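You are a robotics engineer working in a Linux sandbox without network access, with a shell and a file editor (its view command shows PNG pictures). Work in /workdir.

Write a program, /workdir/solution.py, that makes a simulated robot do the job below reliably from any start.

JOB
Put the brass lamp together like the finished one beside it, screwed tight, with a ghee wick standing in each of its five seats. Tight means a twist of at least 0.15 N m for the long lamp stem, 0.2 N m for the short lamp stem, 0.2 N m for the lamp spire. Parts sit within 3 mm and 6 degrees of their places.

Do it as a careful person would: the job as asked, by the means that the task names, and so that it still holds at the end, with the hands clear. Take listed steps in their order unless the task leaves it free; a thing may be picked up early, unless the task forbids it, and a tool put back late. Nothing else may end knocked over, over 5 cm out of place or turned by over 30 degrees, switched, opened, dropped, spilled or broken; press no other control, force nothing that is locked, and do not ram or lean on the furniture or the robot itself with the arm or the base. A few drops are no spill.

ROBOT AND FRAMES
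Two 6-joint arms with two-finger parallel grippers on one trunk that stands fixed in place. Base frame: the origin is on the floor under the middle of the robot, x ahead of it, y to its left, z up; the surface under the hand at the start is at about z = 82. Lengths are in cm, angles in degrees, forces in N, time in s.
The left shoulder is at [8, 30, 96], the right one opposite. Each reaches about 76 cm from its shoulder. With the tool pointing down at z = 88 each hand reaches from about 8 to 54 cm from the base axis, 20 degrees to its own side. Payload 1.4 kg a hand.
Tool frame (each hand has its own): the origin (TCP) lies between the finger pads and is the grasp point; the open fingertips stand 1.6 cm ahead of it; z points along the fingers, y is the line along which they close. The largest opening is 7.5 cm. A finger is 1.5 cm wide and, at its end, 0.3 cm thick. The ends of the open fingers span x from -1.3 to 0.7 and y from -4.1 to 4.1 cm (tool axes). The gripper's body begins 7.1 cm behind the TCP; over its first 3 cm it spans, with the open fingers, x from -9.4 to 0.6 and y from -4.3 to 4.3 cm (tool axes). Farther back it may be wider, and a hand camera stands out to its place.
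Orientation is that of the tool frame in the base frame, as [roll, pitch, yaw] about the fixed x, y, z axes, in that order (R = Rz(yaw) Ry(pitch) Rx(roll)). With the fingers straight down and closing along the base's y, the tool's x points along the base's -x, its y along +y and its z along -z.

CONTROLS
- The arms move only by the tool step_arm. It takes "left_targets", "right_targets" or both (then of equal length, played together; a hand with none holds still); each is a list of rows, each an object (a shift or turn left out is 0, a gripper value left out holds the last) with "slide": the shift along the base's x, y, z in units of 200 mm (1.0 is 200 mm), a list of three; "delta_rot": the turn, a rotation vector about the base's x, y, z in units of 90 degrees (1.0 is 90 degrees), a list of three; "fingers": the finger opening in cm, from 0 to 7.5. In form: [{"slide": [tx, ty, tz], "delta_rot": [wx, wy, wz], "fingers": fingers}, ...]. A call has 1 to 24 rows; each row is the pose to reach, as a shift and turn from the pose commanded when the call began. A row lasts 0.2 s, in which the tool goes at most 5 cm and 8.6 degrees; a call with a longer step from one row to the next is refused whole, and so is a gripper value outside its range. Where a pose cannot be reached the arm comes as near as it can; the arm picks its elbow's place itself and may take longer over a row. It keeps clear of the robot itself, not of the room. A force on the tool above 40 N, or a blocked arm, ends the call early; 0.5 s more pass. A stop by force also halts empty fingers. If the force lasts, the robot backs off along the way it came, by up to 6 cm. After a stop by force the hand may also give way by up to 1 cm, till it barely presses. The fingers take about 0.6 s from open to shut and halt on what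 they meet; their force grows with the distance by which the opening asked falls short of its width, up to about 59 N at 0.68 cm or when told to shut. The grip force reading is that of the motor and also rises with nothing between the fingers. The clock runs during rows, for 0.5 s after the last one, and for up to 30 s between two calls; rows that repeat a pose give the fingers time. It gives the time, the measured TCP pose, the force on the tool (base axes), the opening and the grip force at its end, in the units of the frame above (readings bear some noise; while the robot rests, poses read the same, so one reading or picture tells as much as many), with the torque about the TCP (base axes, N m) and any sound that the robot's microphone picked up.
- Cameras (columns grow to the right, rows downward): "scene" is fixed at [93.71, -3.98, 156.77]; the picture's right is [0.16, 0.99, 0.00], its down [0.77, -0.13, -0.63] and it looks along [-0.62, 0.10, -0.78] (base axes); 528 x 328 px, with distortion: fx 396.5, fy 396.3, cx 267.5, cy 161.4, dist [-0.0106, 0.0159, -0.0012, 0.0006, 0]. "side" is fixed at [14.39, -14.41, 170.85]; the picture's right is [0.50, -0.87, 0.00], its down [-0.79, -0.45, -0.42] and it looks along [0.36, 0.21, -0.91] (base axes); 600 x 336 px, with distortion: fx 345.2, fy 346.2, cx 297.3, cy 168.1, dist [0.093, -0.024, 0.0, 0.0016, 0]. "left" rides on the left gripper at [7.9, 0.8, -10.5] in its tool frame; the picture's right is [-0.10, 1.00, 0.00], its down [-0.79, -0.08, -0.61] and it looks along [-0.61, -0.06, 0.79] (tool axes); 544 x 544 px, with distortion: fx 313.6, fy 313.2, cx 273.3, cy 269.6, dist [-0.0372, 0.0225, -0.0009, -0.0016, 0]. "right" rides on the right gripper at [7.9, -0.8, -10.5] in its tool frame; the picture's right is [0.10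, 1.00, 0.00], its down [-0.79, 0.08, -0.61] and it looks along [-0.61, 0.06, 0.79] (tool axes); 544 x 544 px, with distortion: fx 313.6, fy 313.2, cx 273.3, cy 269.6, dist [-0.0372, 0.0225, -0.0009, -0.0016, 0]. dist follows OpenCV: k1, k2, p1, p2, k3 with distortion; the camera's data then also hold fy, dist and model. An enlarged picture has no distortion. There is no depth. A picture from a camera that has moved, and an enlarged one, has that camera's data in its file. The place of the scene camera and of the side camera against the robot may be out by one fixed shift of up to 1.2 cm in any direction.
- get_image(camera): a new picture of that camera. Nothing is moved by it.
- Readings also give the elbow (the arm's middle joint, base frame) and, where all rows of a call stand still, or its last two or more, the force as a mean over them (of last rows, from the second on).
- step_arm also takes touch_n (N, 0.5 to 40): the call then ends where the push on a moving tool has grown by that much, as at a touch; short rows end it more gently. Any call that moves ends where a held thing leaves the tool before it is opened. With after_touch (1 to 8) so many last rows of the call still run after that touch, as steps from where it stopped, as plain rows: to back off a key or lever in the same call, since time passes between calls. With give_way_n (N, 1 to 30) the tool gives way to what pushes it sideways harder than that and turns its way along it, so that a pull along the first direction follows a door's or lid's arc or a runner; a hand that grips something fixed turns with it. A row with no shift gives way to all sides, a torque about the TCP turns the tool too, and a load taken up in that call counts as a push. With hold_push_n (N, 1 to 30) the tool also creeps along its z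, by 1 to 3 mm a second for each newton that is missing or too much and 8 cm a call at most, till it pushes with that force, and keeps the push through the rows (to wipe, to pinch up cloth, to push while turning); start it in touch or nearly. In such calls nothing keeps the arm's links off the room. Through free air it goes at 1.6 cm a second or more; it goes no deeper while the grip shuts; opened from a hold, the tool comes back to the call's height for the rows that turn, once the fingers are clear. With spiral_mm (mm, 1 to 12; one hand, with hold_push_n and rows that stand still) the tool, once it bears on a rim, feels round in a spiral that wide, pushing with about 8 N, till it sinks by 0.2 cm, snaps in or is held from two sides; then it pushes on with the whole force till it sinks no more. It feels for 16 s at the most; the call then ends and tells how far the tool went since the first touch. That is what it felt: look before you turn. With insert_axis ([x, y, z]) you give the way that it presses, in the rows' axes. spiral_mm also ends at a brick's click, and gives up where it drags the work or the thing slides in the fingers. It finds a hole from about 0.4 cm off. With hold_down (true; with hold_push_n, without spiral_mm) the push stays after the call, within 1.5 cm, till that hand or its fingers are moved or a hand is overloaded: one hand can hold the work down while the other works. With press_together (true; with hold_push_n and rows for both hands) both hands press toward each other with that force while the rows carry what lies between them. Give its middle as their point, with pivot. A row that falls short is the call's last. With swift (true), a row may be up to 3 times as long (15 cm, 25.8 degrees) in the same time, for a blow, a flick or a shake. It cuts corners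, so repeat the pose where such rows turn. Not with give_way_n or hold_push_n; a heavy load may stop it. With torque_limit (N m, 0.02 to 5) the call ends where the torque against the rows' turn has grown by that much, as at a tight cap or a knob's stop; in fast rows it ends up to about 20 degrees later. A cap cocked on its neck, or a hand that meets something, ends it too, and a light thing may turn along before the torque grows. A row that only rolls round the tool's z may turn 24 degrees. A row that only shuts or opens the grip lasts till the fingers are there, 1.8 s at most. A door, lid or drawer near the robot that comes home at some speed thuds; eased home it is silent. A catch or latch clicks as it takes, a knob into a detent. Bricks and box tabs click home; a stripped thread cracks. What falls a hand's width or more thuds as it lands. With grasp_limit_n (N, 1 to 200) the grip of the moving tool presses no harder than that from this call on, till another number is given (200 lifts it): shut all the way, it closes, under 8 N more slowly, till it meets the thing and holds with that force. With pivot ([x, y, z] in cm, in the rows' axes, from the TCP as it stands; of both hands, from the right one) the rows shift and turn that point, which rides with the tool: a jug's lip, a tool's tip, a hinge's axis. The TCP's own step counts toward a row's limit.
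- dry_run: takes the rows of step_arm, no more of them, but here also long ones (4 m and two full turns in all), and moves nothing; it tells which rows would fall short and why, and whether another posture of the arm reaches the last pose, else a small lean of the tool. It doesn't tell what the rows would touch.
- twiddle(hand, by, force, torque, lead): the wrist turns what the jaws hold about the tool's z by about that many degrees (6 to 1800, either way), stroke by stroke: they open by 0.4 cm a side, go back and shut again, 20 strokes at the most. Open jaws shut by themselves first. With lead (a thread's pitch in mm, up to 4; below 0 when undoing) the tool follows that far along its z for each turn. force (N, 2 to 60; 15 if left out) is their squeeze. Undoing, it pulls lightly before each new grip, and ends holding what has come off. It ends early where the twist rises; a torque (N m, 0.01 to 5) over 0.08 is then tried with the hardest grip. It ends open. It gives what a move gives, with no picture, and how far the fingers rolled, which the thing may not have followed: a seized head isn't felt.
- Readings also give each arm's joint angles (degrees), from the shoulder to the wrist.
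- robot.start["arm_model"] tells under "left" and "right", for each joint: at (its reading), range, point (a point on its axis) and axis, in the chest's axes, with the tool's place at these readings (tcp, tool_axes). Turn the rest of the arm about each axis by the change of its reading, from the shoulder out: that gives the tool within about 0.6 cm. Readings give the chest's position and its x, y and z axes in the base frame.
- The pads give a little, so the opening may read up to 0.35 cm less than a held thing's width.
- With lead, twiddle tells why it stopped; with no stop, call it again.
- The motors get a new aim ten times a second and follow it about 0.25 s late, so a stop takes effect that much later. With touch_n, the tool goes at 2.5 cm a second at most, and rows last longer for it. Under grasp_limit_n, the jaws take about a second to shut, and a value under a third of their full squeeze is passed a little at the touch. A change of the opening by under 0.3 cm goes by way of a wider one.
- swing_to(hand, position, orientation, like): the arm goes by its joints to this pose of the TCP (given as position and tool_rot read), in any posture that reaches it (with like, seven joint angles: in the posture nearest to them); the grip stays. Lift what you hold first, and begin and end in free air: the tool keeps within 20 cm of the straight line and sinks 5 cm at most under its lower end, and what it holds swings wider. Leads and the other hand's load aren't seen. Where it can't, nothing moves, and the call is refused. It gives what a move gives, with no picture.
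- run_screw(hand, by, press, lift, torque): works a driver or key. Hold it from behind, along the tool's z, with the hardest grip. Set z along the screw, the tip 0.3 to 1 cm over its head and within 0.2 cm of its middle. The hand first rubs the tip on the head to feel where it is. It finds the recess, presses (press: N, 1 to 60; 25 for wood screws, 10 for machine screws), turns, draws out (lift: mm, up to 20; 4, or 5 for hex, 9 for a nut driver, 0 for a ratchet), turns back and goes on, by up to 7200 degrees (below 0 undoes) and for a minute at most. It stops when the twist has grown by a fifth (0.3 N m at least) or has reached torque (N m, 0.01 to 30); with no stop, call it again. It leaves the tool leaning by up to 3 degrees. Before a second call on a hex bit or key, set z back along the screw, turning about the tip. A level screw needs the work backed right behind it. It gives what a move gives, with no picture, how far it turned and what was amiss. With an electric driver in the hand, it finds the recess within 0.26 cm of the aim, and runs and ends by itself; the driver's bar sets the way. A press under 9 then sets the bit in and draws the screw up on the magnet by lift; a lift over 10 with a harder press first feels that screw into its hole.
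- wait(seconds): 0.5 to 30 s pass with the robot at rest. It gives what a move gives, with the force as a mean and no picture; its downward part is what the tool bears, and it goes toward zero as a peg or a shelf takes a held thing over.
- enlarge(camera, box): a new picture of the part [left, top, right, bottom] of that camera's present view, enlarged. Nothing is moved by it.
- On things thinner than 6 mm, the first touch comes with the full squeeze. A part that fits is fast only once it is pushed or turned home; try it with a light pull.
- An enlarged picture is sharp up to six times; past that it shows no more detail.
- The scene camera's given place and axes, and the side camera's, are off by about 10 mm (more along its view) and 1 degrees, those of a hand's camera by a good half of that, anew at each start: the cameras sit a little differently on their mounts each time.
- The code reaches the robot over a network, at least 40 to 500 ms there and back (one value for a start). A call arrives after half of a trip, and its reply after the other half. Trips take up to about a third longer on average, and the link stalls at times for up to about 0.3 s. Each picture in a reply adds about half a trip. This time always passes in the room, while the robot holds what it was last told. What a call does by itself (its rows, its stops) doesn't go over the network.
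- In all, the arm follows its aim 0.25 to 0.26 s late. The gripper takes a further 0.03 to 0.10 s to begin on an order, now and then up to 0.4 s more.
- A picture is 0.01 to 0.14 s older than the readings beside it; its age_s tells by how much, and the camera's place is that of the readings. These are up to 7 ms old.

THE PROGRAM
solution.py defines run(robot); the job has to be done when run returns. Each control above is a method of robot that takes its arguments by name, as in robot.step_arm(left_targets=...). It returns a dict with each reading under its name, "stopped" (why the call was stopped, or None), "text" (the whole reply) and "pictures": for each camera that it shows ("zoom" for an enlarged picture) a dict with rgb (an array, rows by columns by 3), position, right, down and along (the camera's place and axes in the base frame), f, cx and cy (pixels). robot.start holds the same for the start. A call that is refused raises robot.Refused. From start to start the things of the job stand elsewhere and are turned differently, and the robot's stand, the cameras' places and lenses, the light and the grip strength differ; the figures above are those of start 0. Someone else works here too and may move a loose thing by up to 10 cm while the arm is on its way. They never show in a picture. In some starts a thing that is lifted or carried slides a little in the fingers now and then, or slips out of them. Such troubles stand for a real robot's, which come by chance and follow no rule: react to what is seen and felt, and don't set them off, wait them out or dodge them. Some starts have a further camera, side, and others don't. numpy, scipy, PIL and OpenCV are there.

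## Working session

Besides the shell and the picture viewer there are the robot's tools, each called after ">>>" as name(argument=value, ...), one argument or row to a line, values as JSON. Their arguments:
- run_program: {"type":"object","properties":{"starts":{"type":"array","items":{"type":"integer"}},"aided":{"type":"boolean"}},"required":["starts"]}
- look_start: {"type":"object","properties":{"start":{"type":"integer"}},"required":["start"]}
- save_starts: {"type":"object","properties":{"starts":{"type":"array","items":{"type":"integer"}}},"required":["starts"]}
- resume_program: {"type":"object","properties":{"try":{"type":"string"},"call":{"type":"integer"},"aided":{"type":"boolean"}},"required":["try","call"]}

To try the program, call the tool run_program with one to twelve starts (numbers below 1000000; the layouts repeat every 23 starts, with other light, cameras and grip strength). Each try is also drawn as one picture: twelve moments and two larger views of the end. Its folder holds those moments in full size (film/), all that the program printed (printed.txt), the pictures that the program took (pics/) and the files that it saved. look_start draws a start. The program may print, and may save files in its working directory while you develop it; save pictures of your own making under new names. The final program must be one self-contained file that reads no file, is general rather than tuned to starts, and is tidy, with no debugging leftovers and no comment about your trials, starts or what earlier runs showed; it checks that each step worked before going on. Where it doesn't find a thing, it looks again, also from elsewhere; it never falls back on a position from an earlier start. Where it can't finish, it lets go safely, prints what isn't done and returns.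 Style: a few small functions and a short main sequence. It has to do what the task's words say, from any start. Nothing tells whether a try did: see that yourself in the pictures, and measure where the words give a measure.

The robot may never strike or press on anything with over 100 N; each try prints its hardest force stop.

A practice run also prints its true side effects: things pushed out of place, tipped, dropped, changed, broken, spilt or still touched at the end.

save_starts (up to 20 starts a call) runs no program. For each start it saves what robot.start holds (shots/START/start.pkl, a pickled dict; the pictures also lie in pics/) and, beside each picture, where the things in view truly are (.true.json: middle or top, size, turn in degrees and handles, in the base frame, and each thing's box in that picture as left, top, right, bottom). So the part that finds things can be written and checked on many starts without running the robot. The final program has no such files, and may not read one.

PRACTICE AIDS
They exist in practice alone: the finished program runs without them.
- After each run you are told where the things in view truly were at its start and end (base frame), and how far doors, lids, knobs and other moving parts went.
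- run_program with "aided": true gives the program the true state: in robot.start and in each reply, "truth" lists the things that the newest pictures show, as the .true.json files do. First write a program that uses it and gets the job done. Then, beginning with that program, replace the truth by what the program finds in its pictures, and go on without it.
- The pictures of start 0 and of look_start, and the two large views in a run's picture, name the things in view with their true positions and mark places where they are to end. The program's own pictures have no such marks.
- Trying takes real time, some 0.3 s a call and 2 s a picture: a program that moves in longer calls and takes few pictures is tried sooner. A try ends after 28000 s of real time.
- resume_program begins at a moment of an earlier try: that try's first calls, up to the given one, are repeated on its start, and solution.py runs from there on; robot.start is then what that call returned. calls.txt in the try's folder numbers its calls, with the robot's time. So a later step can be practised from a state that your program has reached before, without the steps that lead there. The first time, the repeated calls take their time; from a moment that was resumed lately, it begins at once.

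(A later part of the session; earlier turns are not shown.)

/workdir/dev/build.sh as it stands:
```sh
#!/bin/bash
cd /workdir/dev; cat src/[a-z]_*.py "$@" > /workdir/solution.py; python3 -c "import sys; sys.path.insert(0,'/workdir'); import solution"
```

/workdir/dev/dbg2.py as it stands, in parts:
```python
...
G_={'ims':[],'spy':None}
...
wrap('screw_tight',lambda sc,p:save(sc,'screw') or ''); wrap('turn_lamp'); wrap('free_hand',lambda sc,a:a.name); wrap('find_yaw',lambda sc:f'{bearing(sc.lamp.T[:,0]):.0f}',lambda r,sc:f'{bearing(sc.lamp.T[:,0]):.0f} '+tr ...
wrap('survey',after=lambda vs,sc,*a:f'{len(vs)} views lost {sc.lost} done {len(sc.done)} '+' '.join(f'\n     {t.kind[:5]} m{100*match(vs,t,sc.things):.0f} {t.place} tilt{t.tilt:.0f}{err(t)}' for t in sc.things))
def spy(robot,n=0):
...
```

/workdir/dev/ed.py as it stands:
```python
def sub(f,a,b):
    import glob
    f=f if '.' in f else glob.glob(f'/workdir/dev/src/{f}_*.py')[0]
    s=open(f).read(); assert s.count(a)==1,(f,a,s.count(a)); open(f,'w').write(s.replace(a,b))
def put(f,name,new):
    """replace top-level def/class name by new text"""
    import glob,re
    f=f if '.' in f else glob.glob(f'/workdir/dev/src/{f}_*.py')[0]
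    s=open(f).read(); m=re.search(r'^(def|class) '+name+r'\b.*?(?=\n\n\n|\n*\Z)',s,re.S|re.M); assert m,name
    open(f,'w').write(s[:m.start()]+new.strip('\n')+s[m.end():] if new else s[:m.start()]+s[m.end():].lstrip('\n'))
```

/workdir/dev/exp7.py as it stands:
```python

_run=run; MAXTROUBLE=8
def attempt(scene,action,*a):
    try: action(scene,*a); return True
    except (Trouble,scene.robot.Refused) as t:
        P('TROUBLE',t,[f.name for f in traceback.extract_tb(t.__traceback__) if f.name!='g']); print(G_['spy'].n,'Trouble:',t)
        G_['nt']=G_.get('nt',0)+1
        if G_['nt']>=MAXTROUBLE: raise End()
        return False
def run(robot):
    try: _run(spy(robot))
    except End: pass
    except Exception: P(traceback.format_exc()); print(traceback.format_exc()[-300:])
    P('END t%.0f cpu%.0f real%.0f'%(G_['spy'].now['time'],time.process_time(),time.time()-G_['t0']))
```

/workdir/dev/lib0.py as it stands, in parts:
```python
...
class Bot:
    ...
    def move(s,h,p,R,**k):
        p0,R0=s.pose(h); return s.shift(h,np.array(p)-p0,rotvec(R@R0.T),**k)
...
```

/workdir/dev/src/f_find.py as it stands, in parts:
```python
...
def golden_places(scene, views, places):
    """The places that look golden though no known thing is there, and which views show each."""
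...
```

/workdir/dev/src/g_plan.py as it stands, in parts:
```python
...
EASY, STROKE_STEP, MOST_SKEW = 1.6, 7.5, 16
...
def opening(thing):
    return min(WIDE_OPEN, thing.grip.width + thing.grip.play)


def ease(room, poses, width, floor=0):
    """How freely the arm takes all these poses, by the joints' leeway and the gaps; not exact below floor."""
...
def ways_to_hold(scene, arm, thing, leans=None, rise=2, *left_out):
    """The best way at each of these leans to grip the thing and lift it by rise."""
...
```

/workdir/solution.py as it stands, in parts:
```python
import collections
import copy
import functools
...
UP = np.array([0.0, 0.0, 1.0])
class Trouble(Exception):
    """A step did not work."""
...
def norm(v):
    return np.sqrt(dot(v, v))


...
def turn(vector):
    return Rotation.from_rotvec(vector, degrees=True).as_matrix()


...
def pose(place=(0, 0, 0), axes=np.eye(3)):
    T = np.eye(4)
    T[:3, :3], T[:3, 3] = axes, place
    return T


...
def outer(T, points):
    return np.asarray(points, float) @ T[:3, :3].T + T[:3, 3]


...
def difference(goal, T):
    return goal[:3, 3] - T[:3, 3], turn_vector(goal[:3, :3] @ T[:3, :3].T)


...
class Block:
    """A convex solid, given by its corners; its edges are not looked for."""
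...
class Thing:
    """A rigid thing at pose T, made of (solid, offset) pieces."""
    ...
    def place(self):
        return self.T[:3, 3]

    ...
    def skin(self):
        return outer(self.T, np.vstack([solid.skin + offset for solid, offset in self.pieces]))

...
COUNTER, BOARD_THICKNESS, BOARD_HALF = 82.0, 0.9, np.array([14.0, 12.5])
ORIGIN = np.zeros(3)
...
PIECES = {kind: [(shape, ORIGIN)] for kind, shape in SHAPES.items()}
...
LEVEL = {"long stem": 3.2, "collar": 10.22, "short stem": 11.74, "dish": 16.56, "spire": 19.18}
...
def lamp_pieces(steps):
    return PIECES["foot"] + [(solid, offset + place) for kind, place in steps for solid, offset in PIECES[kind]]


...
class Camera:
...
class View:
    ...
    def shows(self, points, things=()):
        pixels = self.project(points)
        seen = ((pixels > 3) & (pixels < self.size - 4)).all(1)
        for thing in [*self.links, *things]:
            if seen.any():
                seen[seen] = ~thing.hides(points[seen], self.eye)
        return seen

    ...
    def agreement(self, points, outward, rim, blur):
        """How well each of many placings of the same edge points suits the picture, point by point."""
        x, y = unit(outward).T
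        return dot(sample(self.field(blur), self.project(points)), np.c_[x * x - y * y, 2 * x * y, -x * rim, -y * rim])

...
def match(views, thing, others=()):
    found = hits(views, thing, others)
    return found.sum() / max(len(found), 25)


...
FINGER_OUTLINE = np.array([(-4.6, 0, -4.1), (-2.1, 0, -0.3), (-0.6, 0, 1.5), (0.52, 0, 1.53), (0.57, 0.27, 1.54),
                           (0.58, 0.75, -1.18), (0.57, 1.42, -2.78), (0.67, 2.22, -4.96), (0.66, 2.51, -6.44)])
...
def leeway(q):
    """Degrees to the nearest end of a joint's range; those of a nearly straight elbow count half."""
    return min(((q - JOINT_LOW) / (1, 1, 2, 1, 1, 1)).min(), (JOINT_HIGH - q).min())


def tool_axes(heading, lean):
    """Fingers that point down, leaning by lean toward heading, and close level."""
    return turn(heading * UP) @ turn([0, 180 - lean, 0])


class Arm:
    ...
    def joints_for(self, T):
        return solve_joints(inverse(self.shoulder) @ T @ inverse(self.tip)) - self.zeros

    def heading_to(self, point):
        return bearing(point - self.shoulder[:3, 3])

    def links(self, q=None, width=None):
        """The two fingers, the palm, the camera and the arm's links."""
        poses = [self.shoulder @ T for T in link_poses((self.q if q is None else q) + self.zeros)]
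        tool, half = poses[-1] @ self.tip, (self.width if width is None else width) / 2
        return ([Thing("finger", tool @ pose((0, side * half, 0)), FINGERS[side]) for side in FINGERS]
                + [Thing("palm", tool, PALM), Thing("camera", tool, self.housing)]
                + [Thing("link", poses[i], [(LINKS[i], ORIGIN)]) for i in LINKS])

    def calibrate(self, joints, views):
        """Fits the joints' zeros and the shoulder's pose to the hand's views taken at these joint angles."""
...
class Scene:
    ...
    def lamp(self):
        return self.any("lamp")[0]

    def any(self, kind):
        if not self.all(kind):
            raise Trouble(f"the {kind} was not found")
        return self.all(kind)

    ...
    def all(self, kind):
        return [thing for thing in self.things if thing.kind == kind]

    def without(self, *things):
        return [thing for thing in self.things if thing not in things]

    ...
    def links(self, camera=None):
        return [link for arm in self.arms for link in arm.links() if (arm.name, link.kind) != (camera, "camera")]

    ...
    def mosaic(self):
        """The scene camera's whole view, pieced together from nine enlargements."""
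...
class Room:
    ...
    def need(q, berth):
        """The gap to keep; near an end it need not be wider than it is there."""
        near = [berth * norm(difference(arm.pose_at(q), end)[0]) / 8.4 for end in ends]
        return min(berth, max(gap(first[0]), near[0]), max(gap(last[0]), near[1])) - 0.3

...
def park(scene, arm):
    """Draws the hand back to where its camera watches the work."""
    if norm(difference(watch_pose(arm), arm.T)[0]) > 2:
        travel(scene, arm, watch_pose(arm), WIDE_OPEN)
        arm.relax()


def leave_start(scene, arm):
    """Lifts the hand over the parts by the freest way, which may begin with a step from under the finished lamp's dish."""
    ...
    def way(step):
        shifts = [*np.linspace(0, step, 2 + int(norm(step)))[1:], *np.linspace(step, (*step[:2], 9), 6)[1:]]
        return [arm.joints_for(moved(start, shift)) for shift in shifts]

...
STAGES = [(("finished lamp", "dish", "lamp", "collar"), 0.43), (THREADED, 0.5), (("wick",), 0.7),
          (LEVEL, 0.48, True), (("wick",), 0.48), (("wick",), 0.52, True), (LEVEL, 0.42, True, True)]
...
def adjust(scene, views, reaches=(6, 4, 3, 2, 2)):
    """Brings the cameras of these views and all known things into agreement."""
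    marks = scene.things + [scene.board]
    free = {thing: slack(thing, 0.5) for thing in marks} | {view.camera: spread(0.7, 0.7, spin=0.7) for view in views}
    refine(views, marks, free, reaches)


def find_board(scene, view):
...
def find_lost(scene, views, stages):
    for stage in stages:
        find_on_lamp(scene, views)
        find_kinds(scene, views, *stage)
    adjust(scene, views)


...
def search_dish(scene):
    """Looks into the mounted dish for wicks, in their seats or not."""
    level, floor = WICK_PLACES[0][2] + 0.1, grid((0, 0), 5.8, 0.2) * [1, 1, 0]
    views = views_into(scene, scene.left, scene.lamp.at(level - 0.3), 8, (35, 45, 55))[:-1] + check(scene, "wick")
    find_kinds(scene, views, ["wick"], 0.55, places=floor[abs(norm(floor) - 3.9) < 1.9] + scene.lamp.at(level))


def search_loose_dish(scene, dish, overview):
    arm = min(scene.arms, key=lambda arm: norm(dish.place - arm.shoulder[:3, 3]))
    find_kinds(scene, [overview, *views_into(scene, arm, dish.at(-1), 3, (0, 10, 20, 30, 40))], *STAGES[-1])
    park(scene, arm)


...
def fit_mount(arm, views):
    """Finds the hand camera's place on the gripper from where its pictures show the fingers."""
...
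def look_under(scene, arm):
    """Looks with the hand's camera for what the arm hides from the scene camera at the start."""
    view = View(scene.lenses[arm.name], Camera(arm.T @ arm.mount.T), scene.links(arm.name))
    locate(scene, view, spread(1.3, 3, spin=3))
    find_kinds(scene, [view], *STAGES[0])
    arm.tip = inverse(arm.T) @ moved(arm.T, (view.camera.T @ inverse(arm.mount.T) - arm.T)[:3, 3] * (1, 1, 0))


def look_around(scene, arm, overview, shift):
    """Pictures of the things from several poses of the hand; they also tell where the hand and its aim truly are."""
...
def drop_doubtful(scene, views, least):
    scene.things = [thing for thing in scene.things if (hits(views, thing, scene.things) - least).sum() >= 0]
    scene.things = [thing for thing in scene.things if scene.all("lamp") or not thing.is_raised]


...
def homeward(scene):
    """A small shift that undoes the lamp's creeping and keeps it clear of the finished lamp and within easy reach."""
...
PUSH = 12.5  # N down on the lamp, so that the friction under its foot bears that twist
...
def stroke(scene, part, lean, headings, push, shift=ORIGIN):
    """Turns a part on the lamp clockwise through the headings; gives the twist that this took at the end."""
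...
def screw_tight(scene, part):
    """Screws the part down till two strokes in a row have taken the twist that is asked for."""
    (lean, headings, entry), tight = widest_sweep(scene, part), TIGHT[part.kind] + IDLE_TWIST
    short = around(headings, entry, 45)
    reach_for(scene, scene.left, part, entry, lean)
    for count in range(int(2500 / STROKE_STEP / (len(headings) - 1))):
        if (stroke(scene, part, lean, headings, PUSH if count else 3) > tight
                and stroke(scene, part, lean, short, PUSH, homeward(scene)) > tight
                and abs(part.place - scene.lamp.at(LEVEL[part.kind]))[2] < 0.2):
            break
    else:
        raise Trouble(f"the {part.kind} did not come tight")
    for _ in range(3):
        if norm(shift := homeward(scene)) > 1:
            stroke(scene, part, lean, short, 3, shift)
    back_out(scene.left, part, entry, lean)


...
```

```bash
cd /workdir/dev && awk 'length>120{print FILENAME":"FNR": "$0}' src/*.py
```

```text
src/a_geometry.py:232:         return any(other.kind in ("dish", "lamp") and 1.5 < norm((self.at(1) - other.place)[:2]) < 6.5 for other in others)
src/c_vision.py:151:                                * np.c_[across, np.radians(np.cross(points - mover.T[:3, 3], across))] for mover in free])
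src/c_vision.py:184:     for blurs, widening, enough in (((), 1, 0.72), ((8, 6, 4, 3, 2), 1, 0.72), ((4, 3, 2), 1, 0.45), ((14, 10, 8, 6, 4, 3, 2), 3, 0)):
src/d_arm.py:18: FINGERS = {side: [(Block([(x, side * y, z) for z, back, thick in pair for x in (back, 0.65) for y in (0, thick)]), ORIGIN)
src/d_arm.py:24: LINKS = {1: box((-4, 4), (-4.5, 4.5), (0, 30)), 2: box((-9.5, 0), (-4, 4), (0, 28)), 3: box((-10, 3.5), (-4.5, 4.5), (-3, 11))}
src/d_arm.py:67:         stalk = [(x, 0.6 * self.side + y, z + dz) for x, z in ((-2, -13), (8, -12)) for y in (-.9, .9) for dz in (-1, 1)]
src/d_arm.py:73:         self.width, self.squeeze, self.moment = (reply[self.name + key] for key in ("_width", "_grasp_force", "_moment"))
src/d_arm.py:166:             if norm((outer(T, point) - outer(self.T, point)) / within) < 1 + attempt / 10 and norm(difference(T, self.T)[1]) < 1.3:
src/e_scene.py:96:                 views.append(View(self.enlarged(name, np.r_[middle - half, middle + half]), Camera(T), self.links(name)))
src/e_scene.py:101:     """What an arm must keep clear of: the counter, all things but those worked on, the trunk and the other arm (parked for work)."""
src/e_scene.py:131:         shifts = list(itertools.product((0, 5, 11, 17), (0, 8, 16, 24), (0, -9, 9))) @ np.array([UP, back, np.cross(UP, back)])
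src/e_scene.py:146:         return all(gap(tuple(q)) >= need(q, berth) for q in np.linspace(b, a, 3 + int(abs(np.subtract(a, b)).max() / 2.5)))
src/e_scene.py:173:     """Lifts the hand over the parts by the freest way, which may begin with a step from under the finished lamp's dish."""
src/e_scene.py:188:     """Corrects the hand's pose and those of the free things, the first above all, by its picture and by close-ups of a point."""
src/f_find.py:5: # What is looked for, in this order, how much of its outline it must show, whether it may rest askew, and on other things.
src/f_find.py:40:                 total = total + sees * view.agreement(points + (spots - middle)[:, None], outward, yellower, blur).mean(1)
src/f_find.py:88:     return any((hull.distance(other.skin()) < -0.15 - 0.2 * piled).any() or np.median(Block(low).distance(skin)) < -0.8 * piled
src/f_find.py:96:     gaps, _ = cKDTree(np.vstack([ORIGIN, *(thing.skin() for thing in scene.things)])).query(places + UP, distance_upper_bound=1)
src/f_find.py:107:         shape, likely = Thing(kind, pose(), PIECES.get(kind, lamp_pieces(scene.done))), golden_places(scene, views, places)
src/f_find.py:109:             ways = [way for more in ((-14, 0, 14) if askew and tilt else [0]) for way in ways_to_rest(shape, tilt + more)]
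src/f_find.py:166:         if poses := [T for T in poses if leeway(arm.joints_for(T)) > 1 and min(Room(scene, arm).gaps(arm.joints_for(T))) > 2]:
src/f_find.py:217:     middle, views, joints, trails = np.mean([thing.place for thing in scene.things + [scene.board]], 0), [], [], [arm.trail]
src/f_find.py:221:         T = reach_pose(arm, arm.heading_to(middle) + arm.side * swing + shift, distance, height, arm.side * heading, lean)
src/f_find.py:241:     """Looks for all the things from the scene camera and both hands, and calibrates the cameras and the arms on them."""
src/f_find.py:258:     scene.things = scene.without(*(wick for wick in scene.all("wick") if wick.is_raised or match(views, wick, scene.things) < 0.75))
src/f_find.py:269:     places = np.vstack([scene.board.skin(), scene.any("finished lamp")[0].place, *(thing.place for thing in scene.things)])
src/g_plan.py:50:         choices = [(bearing(side * thing.axis) + np.array([0, -MOST_SKEW, MOST_SKEW]), side * thing.tilt) for side in (1, -1)]
src/g_plan.py:111:         goals = [at_rest(thing, turn(arm.heading_to(spot) * UP) @ axes, spot) for spot in free_spots(scene, thing, [arm], 42)]
src/g_plan.py:128:         return 2 / (1 / move.ease + 1 / (after + 0.3 * thing.leans)) if (after or thing.leans) and helps(move.goal) else 0
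src/g_plan.py:171:         for (start, value), swing, lean, spin in itertools.product(starts, range(-60, 61, 20), range(30, 61, 5), (0, 90, -90)):
src/g_plan.py:173:                 T = pose(start, tool_axes(arm.heading_to(start) + swing, lean) @ turn(spin * UP)) @ pose(-FINGER_OUTLINE[3])
src/g_plan.py:174:                 poses = [moved(T, ahead * along + rise * UP) for ahead, rise in ((0, 4), (0, 0), (4, 0), (8, 0), (7, 4))]
src/g_plan.py:187:         for is_free, run_of in itertools.groupby(poses, key=lambda heading: ease(room, [poses[heading]], opening(part)) > 1):
src/g_plan.py:190:                 if entries := [heading for heading in sweep if ease(room, approach(poses[heading]), opening(part)) > 0.6]:
src/g_plan.py:198:     """The poses of a stroke that also shifts the lamp, through those headings that are still free where it now stands."""
src/g_plan.py:209:     return sorted(sorted(headings, key=lambda heading: abs(heading - middle))[:2 + int(angle / STROKE_STEP - 0.5)], reverse=True)
src/g_plan.py:216:         ways = [way for arm in arms for way in ways_to_hold(scene, arm, wick, (-40, -16, 8, 32) if wick.lies else (32, 40))]
src/h_work.py:89:     """Lines the left hand's load up over a place on the lamp, whose stud or rim begins mouth above it, and lowers it."""
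src/h_work.py:119:     above = carried_to(arm, pose(axes=tool_axes(way.heading, way.lean)), outer(scene.lamp.T, place + (mouth + 1.8) * UP))
src/h_work.py:225:                                   for view, (points, _, outward, rim) in zip(views, row) if len(points)]).mean() for row in edges]
```

```bash
cd /workdir/dev && cat > tidy.py <<'E'
from ed import sub
def br(f, left, right, indent):
    sub(f, left + " " + right, left + "\n" + " " * indent + right)
br('a','[:2]) < 6.5','for other in others)',19)
br('c','across))]','for mover in free])',31)
br('c','((4, 3, 2), 1, 0.45),','((14, 10, 8',36)
sub('d','''for y in (0, thick)]), ORIGIN)
                  for pair''','''for y in (0, thick)]),
                   ORIGIN) for pair''')
br('d','(-4, 4), (0, 28)),','3: box',9)
br('d','for x, z in ((-2, -13), (8, -12))','for y in (-.9, .9)',17)
br('d','(reply[self.name + key]','for key in ("_width"',49)
sub('d','''            if norm((outer(T, point) - outer(self.T, point)) / within) < 1 + attempt / 10 and norm(difference(T, self.T)[1]) < 1.3:''',
'''            if (norm((outer(T, point) - outer(self.T, point)) / within) < 1 + attempt / 10
                    and norm(difference(T, self.T)[1]) < 1.3):''')
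br('e','np.r_[middle - half, middle + half]),','Camera(T), self.links(name)))',34)
sub('e','"""What an arm must keep clear of: the counter, all things but those worked on, the trunk and the other arm (parked for work)."""',
 '"""What an arm must keep clear of: the counter, all things but those worked on, the trunk and the other arm."""')
sub('e','''        shifts = list(itertools.product((0, 5, 11, 17), (0, 8, 16, 24), (0, -9, 9))) @ np.array([UP, back, np.cross(UP, back)])''',
'''        shifts = (list(itertools.product((0, 5, 11, 17), (0, 8, 16, 24), (0, -9, 9)))
                  @ np.array([UP, back, np.cross(UP, back)]))''')
br('e','>= need(q, berth)','for q in np.linspace',19)
sub('e','''"""Lifts the hand over the parts by the freest way, which may begin with a step from under the finished lamp's dish."""''',
 '''"""Lifts the hand over the parts by the freest way, which may begin with a step from under the finished lamp."""''')
sub('e','''"""Corrects the hand's pose and those of the free things, the first above all, by its picture and by close-ups of a point."""''',
 '''"""Corrects the poses of the hand and of the free things, the first above all, by its picture and by close-ups."""''')
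sub('f','# What is looked for, in this order, how much of its outline it must show, whether it may rest askew, and on other things.',
 '# What is looked for, in this order; how much of its outline it must show; whether it may rest askew; and whether\n# on other things.')
sub('f','''                total = total + sees * view.agreement(points + (spots - middle)[:, None], outward, yellower, blur).mean(1)''',
'''                total = total + sees * view.agreement(points + (spots - middle)[:, None],
                                                      outward, yellower, blur).mean(1)''')
br('f','-0.15 - 0.2 * piled).any()','or np.median',15)
sub('f','''for thing in scene.things)])).query(places + UP, distance_upper_bound=1)''','''for thing in scene.things)])).query(
        places + UP, distance_upper_bound=1)''')
sub('f','''        shape, likely = Thing(kind, pose(), PIECES.get(kind, lamp_pieces(scene.done))), golden_places(scene, views, places)''',
'''        shape, likely = (Thing(kind, pose(), PIECES.get(kind, lamp_pieces(scene.done))),
                         golden_places(scene, views, places))''')
br('f','if askew and tilt else [0])','for way in ways_to_rest',20)
br('f','if poses := [T for T in poses','if leeway(arm.joints_for(T)) > 1',21)
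sub('f','''    middle, views, joints, trails = np.mean([thing.place for thing in scene.things + [scene.board]], 0), [], [], [arm.trail]''',
'''    middle, views, joints, trails = (np.mean([thing.place for thing in scene.things + [scene.board]], 0),
                                     [], [], [arm.trail])''')
br('f','arm.side * swing + shift,','distance, height, arm.side * heading',23)
sub('f','"""Looks for all the things from the scene camera and both hands, and calibrates the cameras and the arms on them."""',
 '"""Looks for all the things from the scene camera and both hands, and calibrates the cameras and arms on them."""')
br('f','for wick in scene.all("wick")','if wick.is_raised or match',35)
br('f','scene.any("finished lamp")[0].place,','*(thing.place for',24)
br('g','side * thing.tilt)','for side in (1, -1)]',19)
br('g','@ axes, spot)','for spot in free_spots',17)
sub('g','''        return 2 / (1 / move.ease + 1 / (after + 0.3 * thing.leans)) if (after or thing.leans) and helps(move.goal) else 0''',
'''        return (2 / (1 / move.ease + 1 / (after + 0.3 * thing.leans))
                if (after or thing.leans) and helps(move.goal) else 0)''')
sub('g','''itertools.product(starts, range(-60, 61, 20), range(30, 61, 5), (0, 90, -90)):''','''itertools.product(starts, range(-60, 61, 20), range(30, 61, 5),
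                                                                   (0, 90, -90)):''')
sub('g','''                T = pose(start, tool_axes(arm.heading_to(start) + swing, lean) @ turn(spin * UP)) @ pose(-FINGER_OUTLINE[3])''',
'''                T = (pose(start, tool_axes(arm.heading_to(start) + swing, lean) @ turn(spin * UP))
                     @ pose(-FINGER_OUTLINE[3]))''')
br('g','ahead * along + rise * UP)','for ahead, rise in',25)
sub('g','''itertools.groupby(poses, key=lambda heading: ease(room, [poses[heading]], opening(part)) > 1):''','''itertools.groupby(
                poses, key=lambda heading: ease(room, [poses[heading]], opening(part)) > 1):''')
br('g','if entries := [heading for heading in sweep','if ease(room, approach',31)
sub('g','"""The poses of a stroke that also shifts the lamp, through those headings that are still free where it now stands."""',
 '"""The poses of a stroke that also shifts the lamp, through those headings that are free where it now stands."""')
sub('g','''[:2 + int(angle / STROKE_STEP - 0.5)], reverse=True)''','''[:2 + int(angle / STROKE_STEP - 0.5)],
                  reverse=True)''')
br('g','ways = [way for arm in arms','for way in ways_to_hold(scene, arm, wick',16)
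sub('h','''"""Lines the left hand's load up over a place on the lamp, whose stud or rim begins mouth above it, and lowers it."""''',
'''"""Lines the left hand's load up over a place on the lamp, whose stud or rim is mouth high, and lowers it."""''')
br('h','tool_axes(way.heading, way.lean)),','outer(scene.lamp.T, place + (mouth',23)
br('h','if len(points)]).mean()','for row in edges]',18)
E
python3 tidy.py && cat src_old7/[a-z]_*.py > /tmp/old.py && ./build.sh && python3 - <<'E'
import ast
def d(f):
    t=ast.parse(open(f).read())
    for n in ast.walk(t):
        if isinstance(n,(ast.FunctionDef,ast.ClassDef,ast.Module)) and ast.get_docstring(n): n.body=n.body[1:]
    return ast.dump(t)
print(d('/tmp/old.py')==d('/workdir/solution.py'))
E
awk 'length>120{print FILENAME":"FNR": "$0}' src/*.py; tail -5 src/f_find.py | cat -A | cut -c1-100; head -4 src/g_plan.py | cat -A | cut -c1-50; cat fake.py | head -80
```

```text
True
                        *(thing.place for thing in scene.things)])$
    scene.zone = scene.zone or Block([(x, y, z) for x, y, _ in places for z in (0, 2 * COUNTER)])$
    return views$
$
$
$
$
# ------------------------------------------------
$
# kinematic dry test of the whole sequence, no vision
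import sys; sys.path.insert(0,'/workdir')
import solution as S
from solution import *
import t8, traceback
from multiprocessing import Pool
class Fake:
    class Refused(Exception): pass
    def __init__(s,st):
        s.start=st; s.t=0; s.n=0; s.T={a:pose(st[a+'_position'],Rotation.from_euler('xyz',st[a+'_tool_rot'],degrees=True).as_matrix()) for a in('left','right')}; s.w={a:7.5 for a in s.T}
    def step_arm(s,**k):
        a='left' if 'left_targets' in k else 'right'; rows=k[a+'_targets']; T0=s.T[a]; s.n+=1; s.t+=.2*len(rows)+.8
        for r in rows:
            T=moved(T0,np.array(r['slide'])*20,np.array(r['delta_rot'])*90); d=difference(T,s.T[a])
            assert norm(d[0])<=5 and norm(d[1])<=8.6,d
            assert leeway(solve_joints(pose(-np.array([6,30*(1 if a=='left' else -1),96]))@T))>-1.01
            s.T[a]=T; s.w[a]=r.get('fingers',s.w[a])
        return {**s.start,'stopped':None,'text':'',a+'_grasp_force':9,a+'_position':T[:3,3],a+'_tool_rot':Rotation.from_matrix(T[:3,:3]).as_euler('xyz',degrees=True),a+'_width':s.w[a]}
def grip(arm,t): arm.send([],t.grip.width); return True
S.grip=grip; S.look=lambda *a,**k:[]; S.match=lambda *a:1; S.find_yaw=lambda sc:None
Arm.sag=lambda s,q:0*q; Arm.lag=lambda s,q:0*q
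_stroke=S.stroke; _co=S.carry_out; O=[]
S.check=lambda *a:[]
def stroke(sc,part,lean,h,push,shift=np.array([.3,.5,0])):
    _stroke(sc,part,lean,h,push,shift+[.2,.3,0])
    if part.kind!='lamp': part.T[2,3]=sc.lamp.at(LEVEL[part.kind])[2]
    if len(h)!=7: O.append(f'[{"T" if push==0 else ""}{lean} {h[0]-h[-1]:.0f}]')
    return 1
def co(sc,m,*a):
    O.append(f'{m.thing.kind[:2]}{m.arm.name[0].upper()}{m.take.lean}'+(f'>{m.leave.lean}' if m.thing.lies else '')+(f'({m.take.ease:.1f})' if m.take.ease<1 else '')+(f'/{m.leave.ease:.1f}' if m.leave.ease<1 else '')+('' if a else '*')); _co(sc,m,*a)
_roll=S.roll
def roll(sc,t):
    arm,P=S.rolling_path(sc,t); _roll(sc,t); d=unit((P[3]-P[1])[:3,3]); deep=norm(outer(P[1],FINGER_OUTLINE[3])-t.at(t.grip.height))>t.grip.width/2
    O.append(f'roll{arm.name[0]}{bearing(d):.0f}{"D" if deep else "s"}l{np.degrees(np.arccos(-P[1][2,2])):.0f}e{ease(Room(sc,arm,t),P,SHUT):.1f}'); t.T=moved(t.T,d*(6 if deep else 2.5))
S.roll=roll; S.stroke=stroke; S.carry_out=co
def one(s):
    O.clear(); w=t8.world(s); r=Fake(w.robot.start); t0=time.process_time()
    def survey(sc,shift):
        if sc.zone:
            if len(O)>1 and 'roll' in O[-2] and len(O)<12: return
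            raise End()
        sc.things,sc.board,sc.zone,sc.home=w.things,w.board,w.zone,w.lamp.place.copy(); w.home=sc.home
        for a in sc.arms: leave_start(sc,a); park(sc,a)
    def attempt(sc,f,*a):
        try: f(sc,*a); return True
        except Trouble as t: O.append(f'!!{t} {[f.name for f in traceback.extract_tb(t.__traceback__)][2:]}')
    S.survey=survey; S.attempt=attempt; S.print=lambda *a:O.append('OK')
    try: S.run(r)
    except End: pass
    except Exception: O.append(traceback.format_exc())
    return f'{s}: '+' '.join(O)+f' {(w.lamp.place-w.home)[:2]} d{norm(w.lamp.place-w.all("finished lamp")[0].place):.1f} b{w.board_distance(w.lamp.place)-5.6:.1f} t{r.t:.0f} cpu{time.process_time()-t0:.0f}'
if __name__=='__main__':
    for o in Pool(2).imap(one,[int(x) for x in sys.argv[1:]] or range(23)): print(o,flush=True)
```

```bash
cd /workdir/dev && cat > tidy2.py <<'E'
from ed import sub, put
put('f','survey','''
def take_overview(scene):
    """The scene camera's view; adds the things that it shows plainly and drops those that it no longer shows."""
    overview = scene.mosaic()
    if not scene.things:
        find_board(scene, overview)
    else:
        adjust(scene, [overview], (10, 6, 4, 3, 2))
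    drop_doubtful(scene, [overview], 0.4)
    find_lost(scene, [overview], [stage for stage in STAGES if len(stage) == 2])
    return overview


def note_workplace(scene):
    """Notes where the lamp stands and, once, the part of the counter that the things take up."""
    scene.home = scene.lamp.place.copy()
    places = np.vstack([scene.board.skin(), scene.any("finished lamp")[0].place,
                        *(thing.place for thing in scene.things)])
    scene.zone = scene.zone or Block([(x, y, z) for x, y, _ in places for z in (0, 2 * COUNTER)])


def survey(scene, shift):
    """Looks for all the things from the scene camera and both hands, and calibrates the cameras and arms on them."""
    overview = take_overview(scene)
    for arm in scene.arms:
        if not arm.has_moved:
            look_under(scene, arm)
            leave_start(scene, arm)
        park(scene, arm)
    tours = {arm: look_around(scene, arm, overview, shift) for arm in scene.arms}
    views = [overview] + [view for _, seen in tours.values() for view in seen]
    adjust(scene, views)
    drop_doubtful(scene, views, 0.45)
    scene.things = scene.without(*(wick for wick in scene.all("wick")
                                   if wick.is_raised or match(views, wick, scene.things) < 0.75))
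    find_lost(scene, views, STAGES[:4])
    for arm, (joints, seen) in tours.items():
        fit_mount(arm, seen)
        arm.calibrate(joints, seen)
    if len(scene.done) >= len(LEVEL):
        search_dish(scene)
    elif set(scene.lost) & set(LEVEL) and scene.all("dish"):
        search_loose_dish(scene, scene.all("dish")[0], overview)
    find_lost(scene, views, STAGES[4:])
    note_workplace(scene)
''')
sub('h','''                and stroke(scene, part, lean, short, PUSH, homeward(scene)) > tight
''','''                and (twist := stroke(scene, part, lean, short, PUSH, homeward(scene))) > tight
''')
sub('h','''        raise Trouble(f"the {part.kind} did not come tight")
''','''        raise Trouble(f"the {part.kind} did not come tight")
    print(f"The {part.kind} is tight, at a twist of {twist:.2f} N m.")
''')
sub('a','import collections\n','''"""Puts the brass lamp together, screws it tight and stands a wick in each of its five seats.

The things are found by fitting their outlines to the cameras' pictures. Each step is checked by sight or by feel;
after one that fails, the robot frees its hands, looks for everything again and goes on from there.
"""
import collections
''')
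import glob
for f in sorted(glob.glob('src/*.py')):
    s=open(f).read().strip('\n')+'\n'
    open(f,'w').write(('' if '/a_' in f else '\n\n')+s)
sub('dbg2.py',"after=lambda vs,sc,*a:f'{len(vs)} views lost","after=lambda _,sc,*a:(vs:=G_['views']) and f'{len(vs)} views lost")
E
python3 tidy2.py && ./build.sh dbg.py dbg2.py exp7.py && ./build.sh && wc -l /workdir/solution.py && python3 - <<'E'
import re
s=open('/workdir/solution.py').read()
print('\n\n\n\n' in s, max(map(len,s.split('\n'))), re.findall(r'open\(|pickle|truth\w*|imwrite|print\(.*',s))
E
```

```text
1783 /workdir/solution.py
False 120 ['truth', 'print(f"The {part.kind} is tight, at a twist of {twist:.2f} N m.")', 'print("Trouble:", trouble)', 'print("The lamp is put together and its wicks are set.")', 'print("Not done:", ", ".join(kind for kind, _ in scene.to_do))']
```

```bash
cd /workdir/dev && python3 -c "
from ed import sub
sub('d','of the difference between its readings and the truth.','of how far its readings are off.')" && ./build.sh && md5sum /workdir/solution.py && cp /workdir/solution.py /workdir/dev/final1.py && df -h /workdir | tail -1 && ls /workdir/runs | sed 's/.*start//' | sort -n | uniq | tr '\n' ' '
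```

```text
5b4cdc52400f546df5b89ceeebc1b2f7  /workdir/solution.py
/dev/vda        252G   18G   64G  22% /
0 1 6 13 14 20 24 26 27 28 29 32 35 36 39 40 42 43 44 45 47 49 50 51 52 53 55 56 58 59 63 65 66 67 68 73 81 82 85 91 92 93 94 100 101 103 105 106 107 109 110 114 119 121 122 123 126 127 129 130 
```

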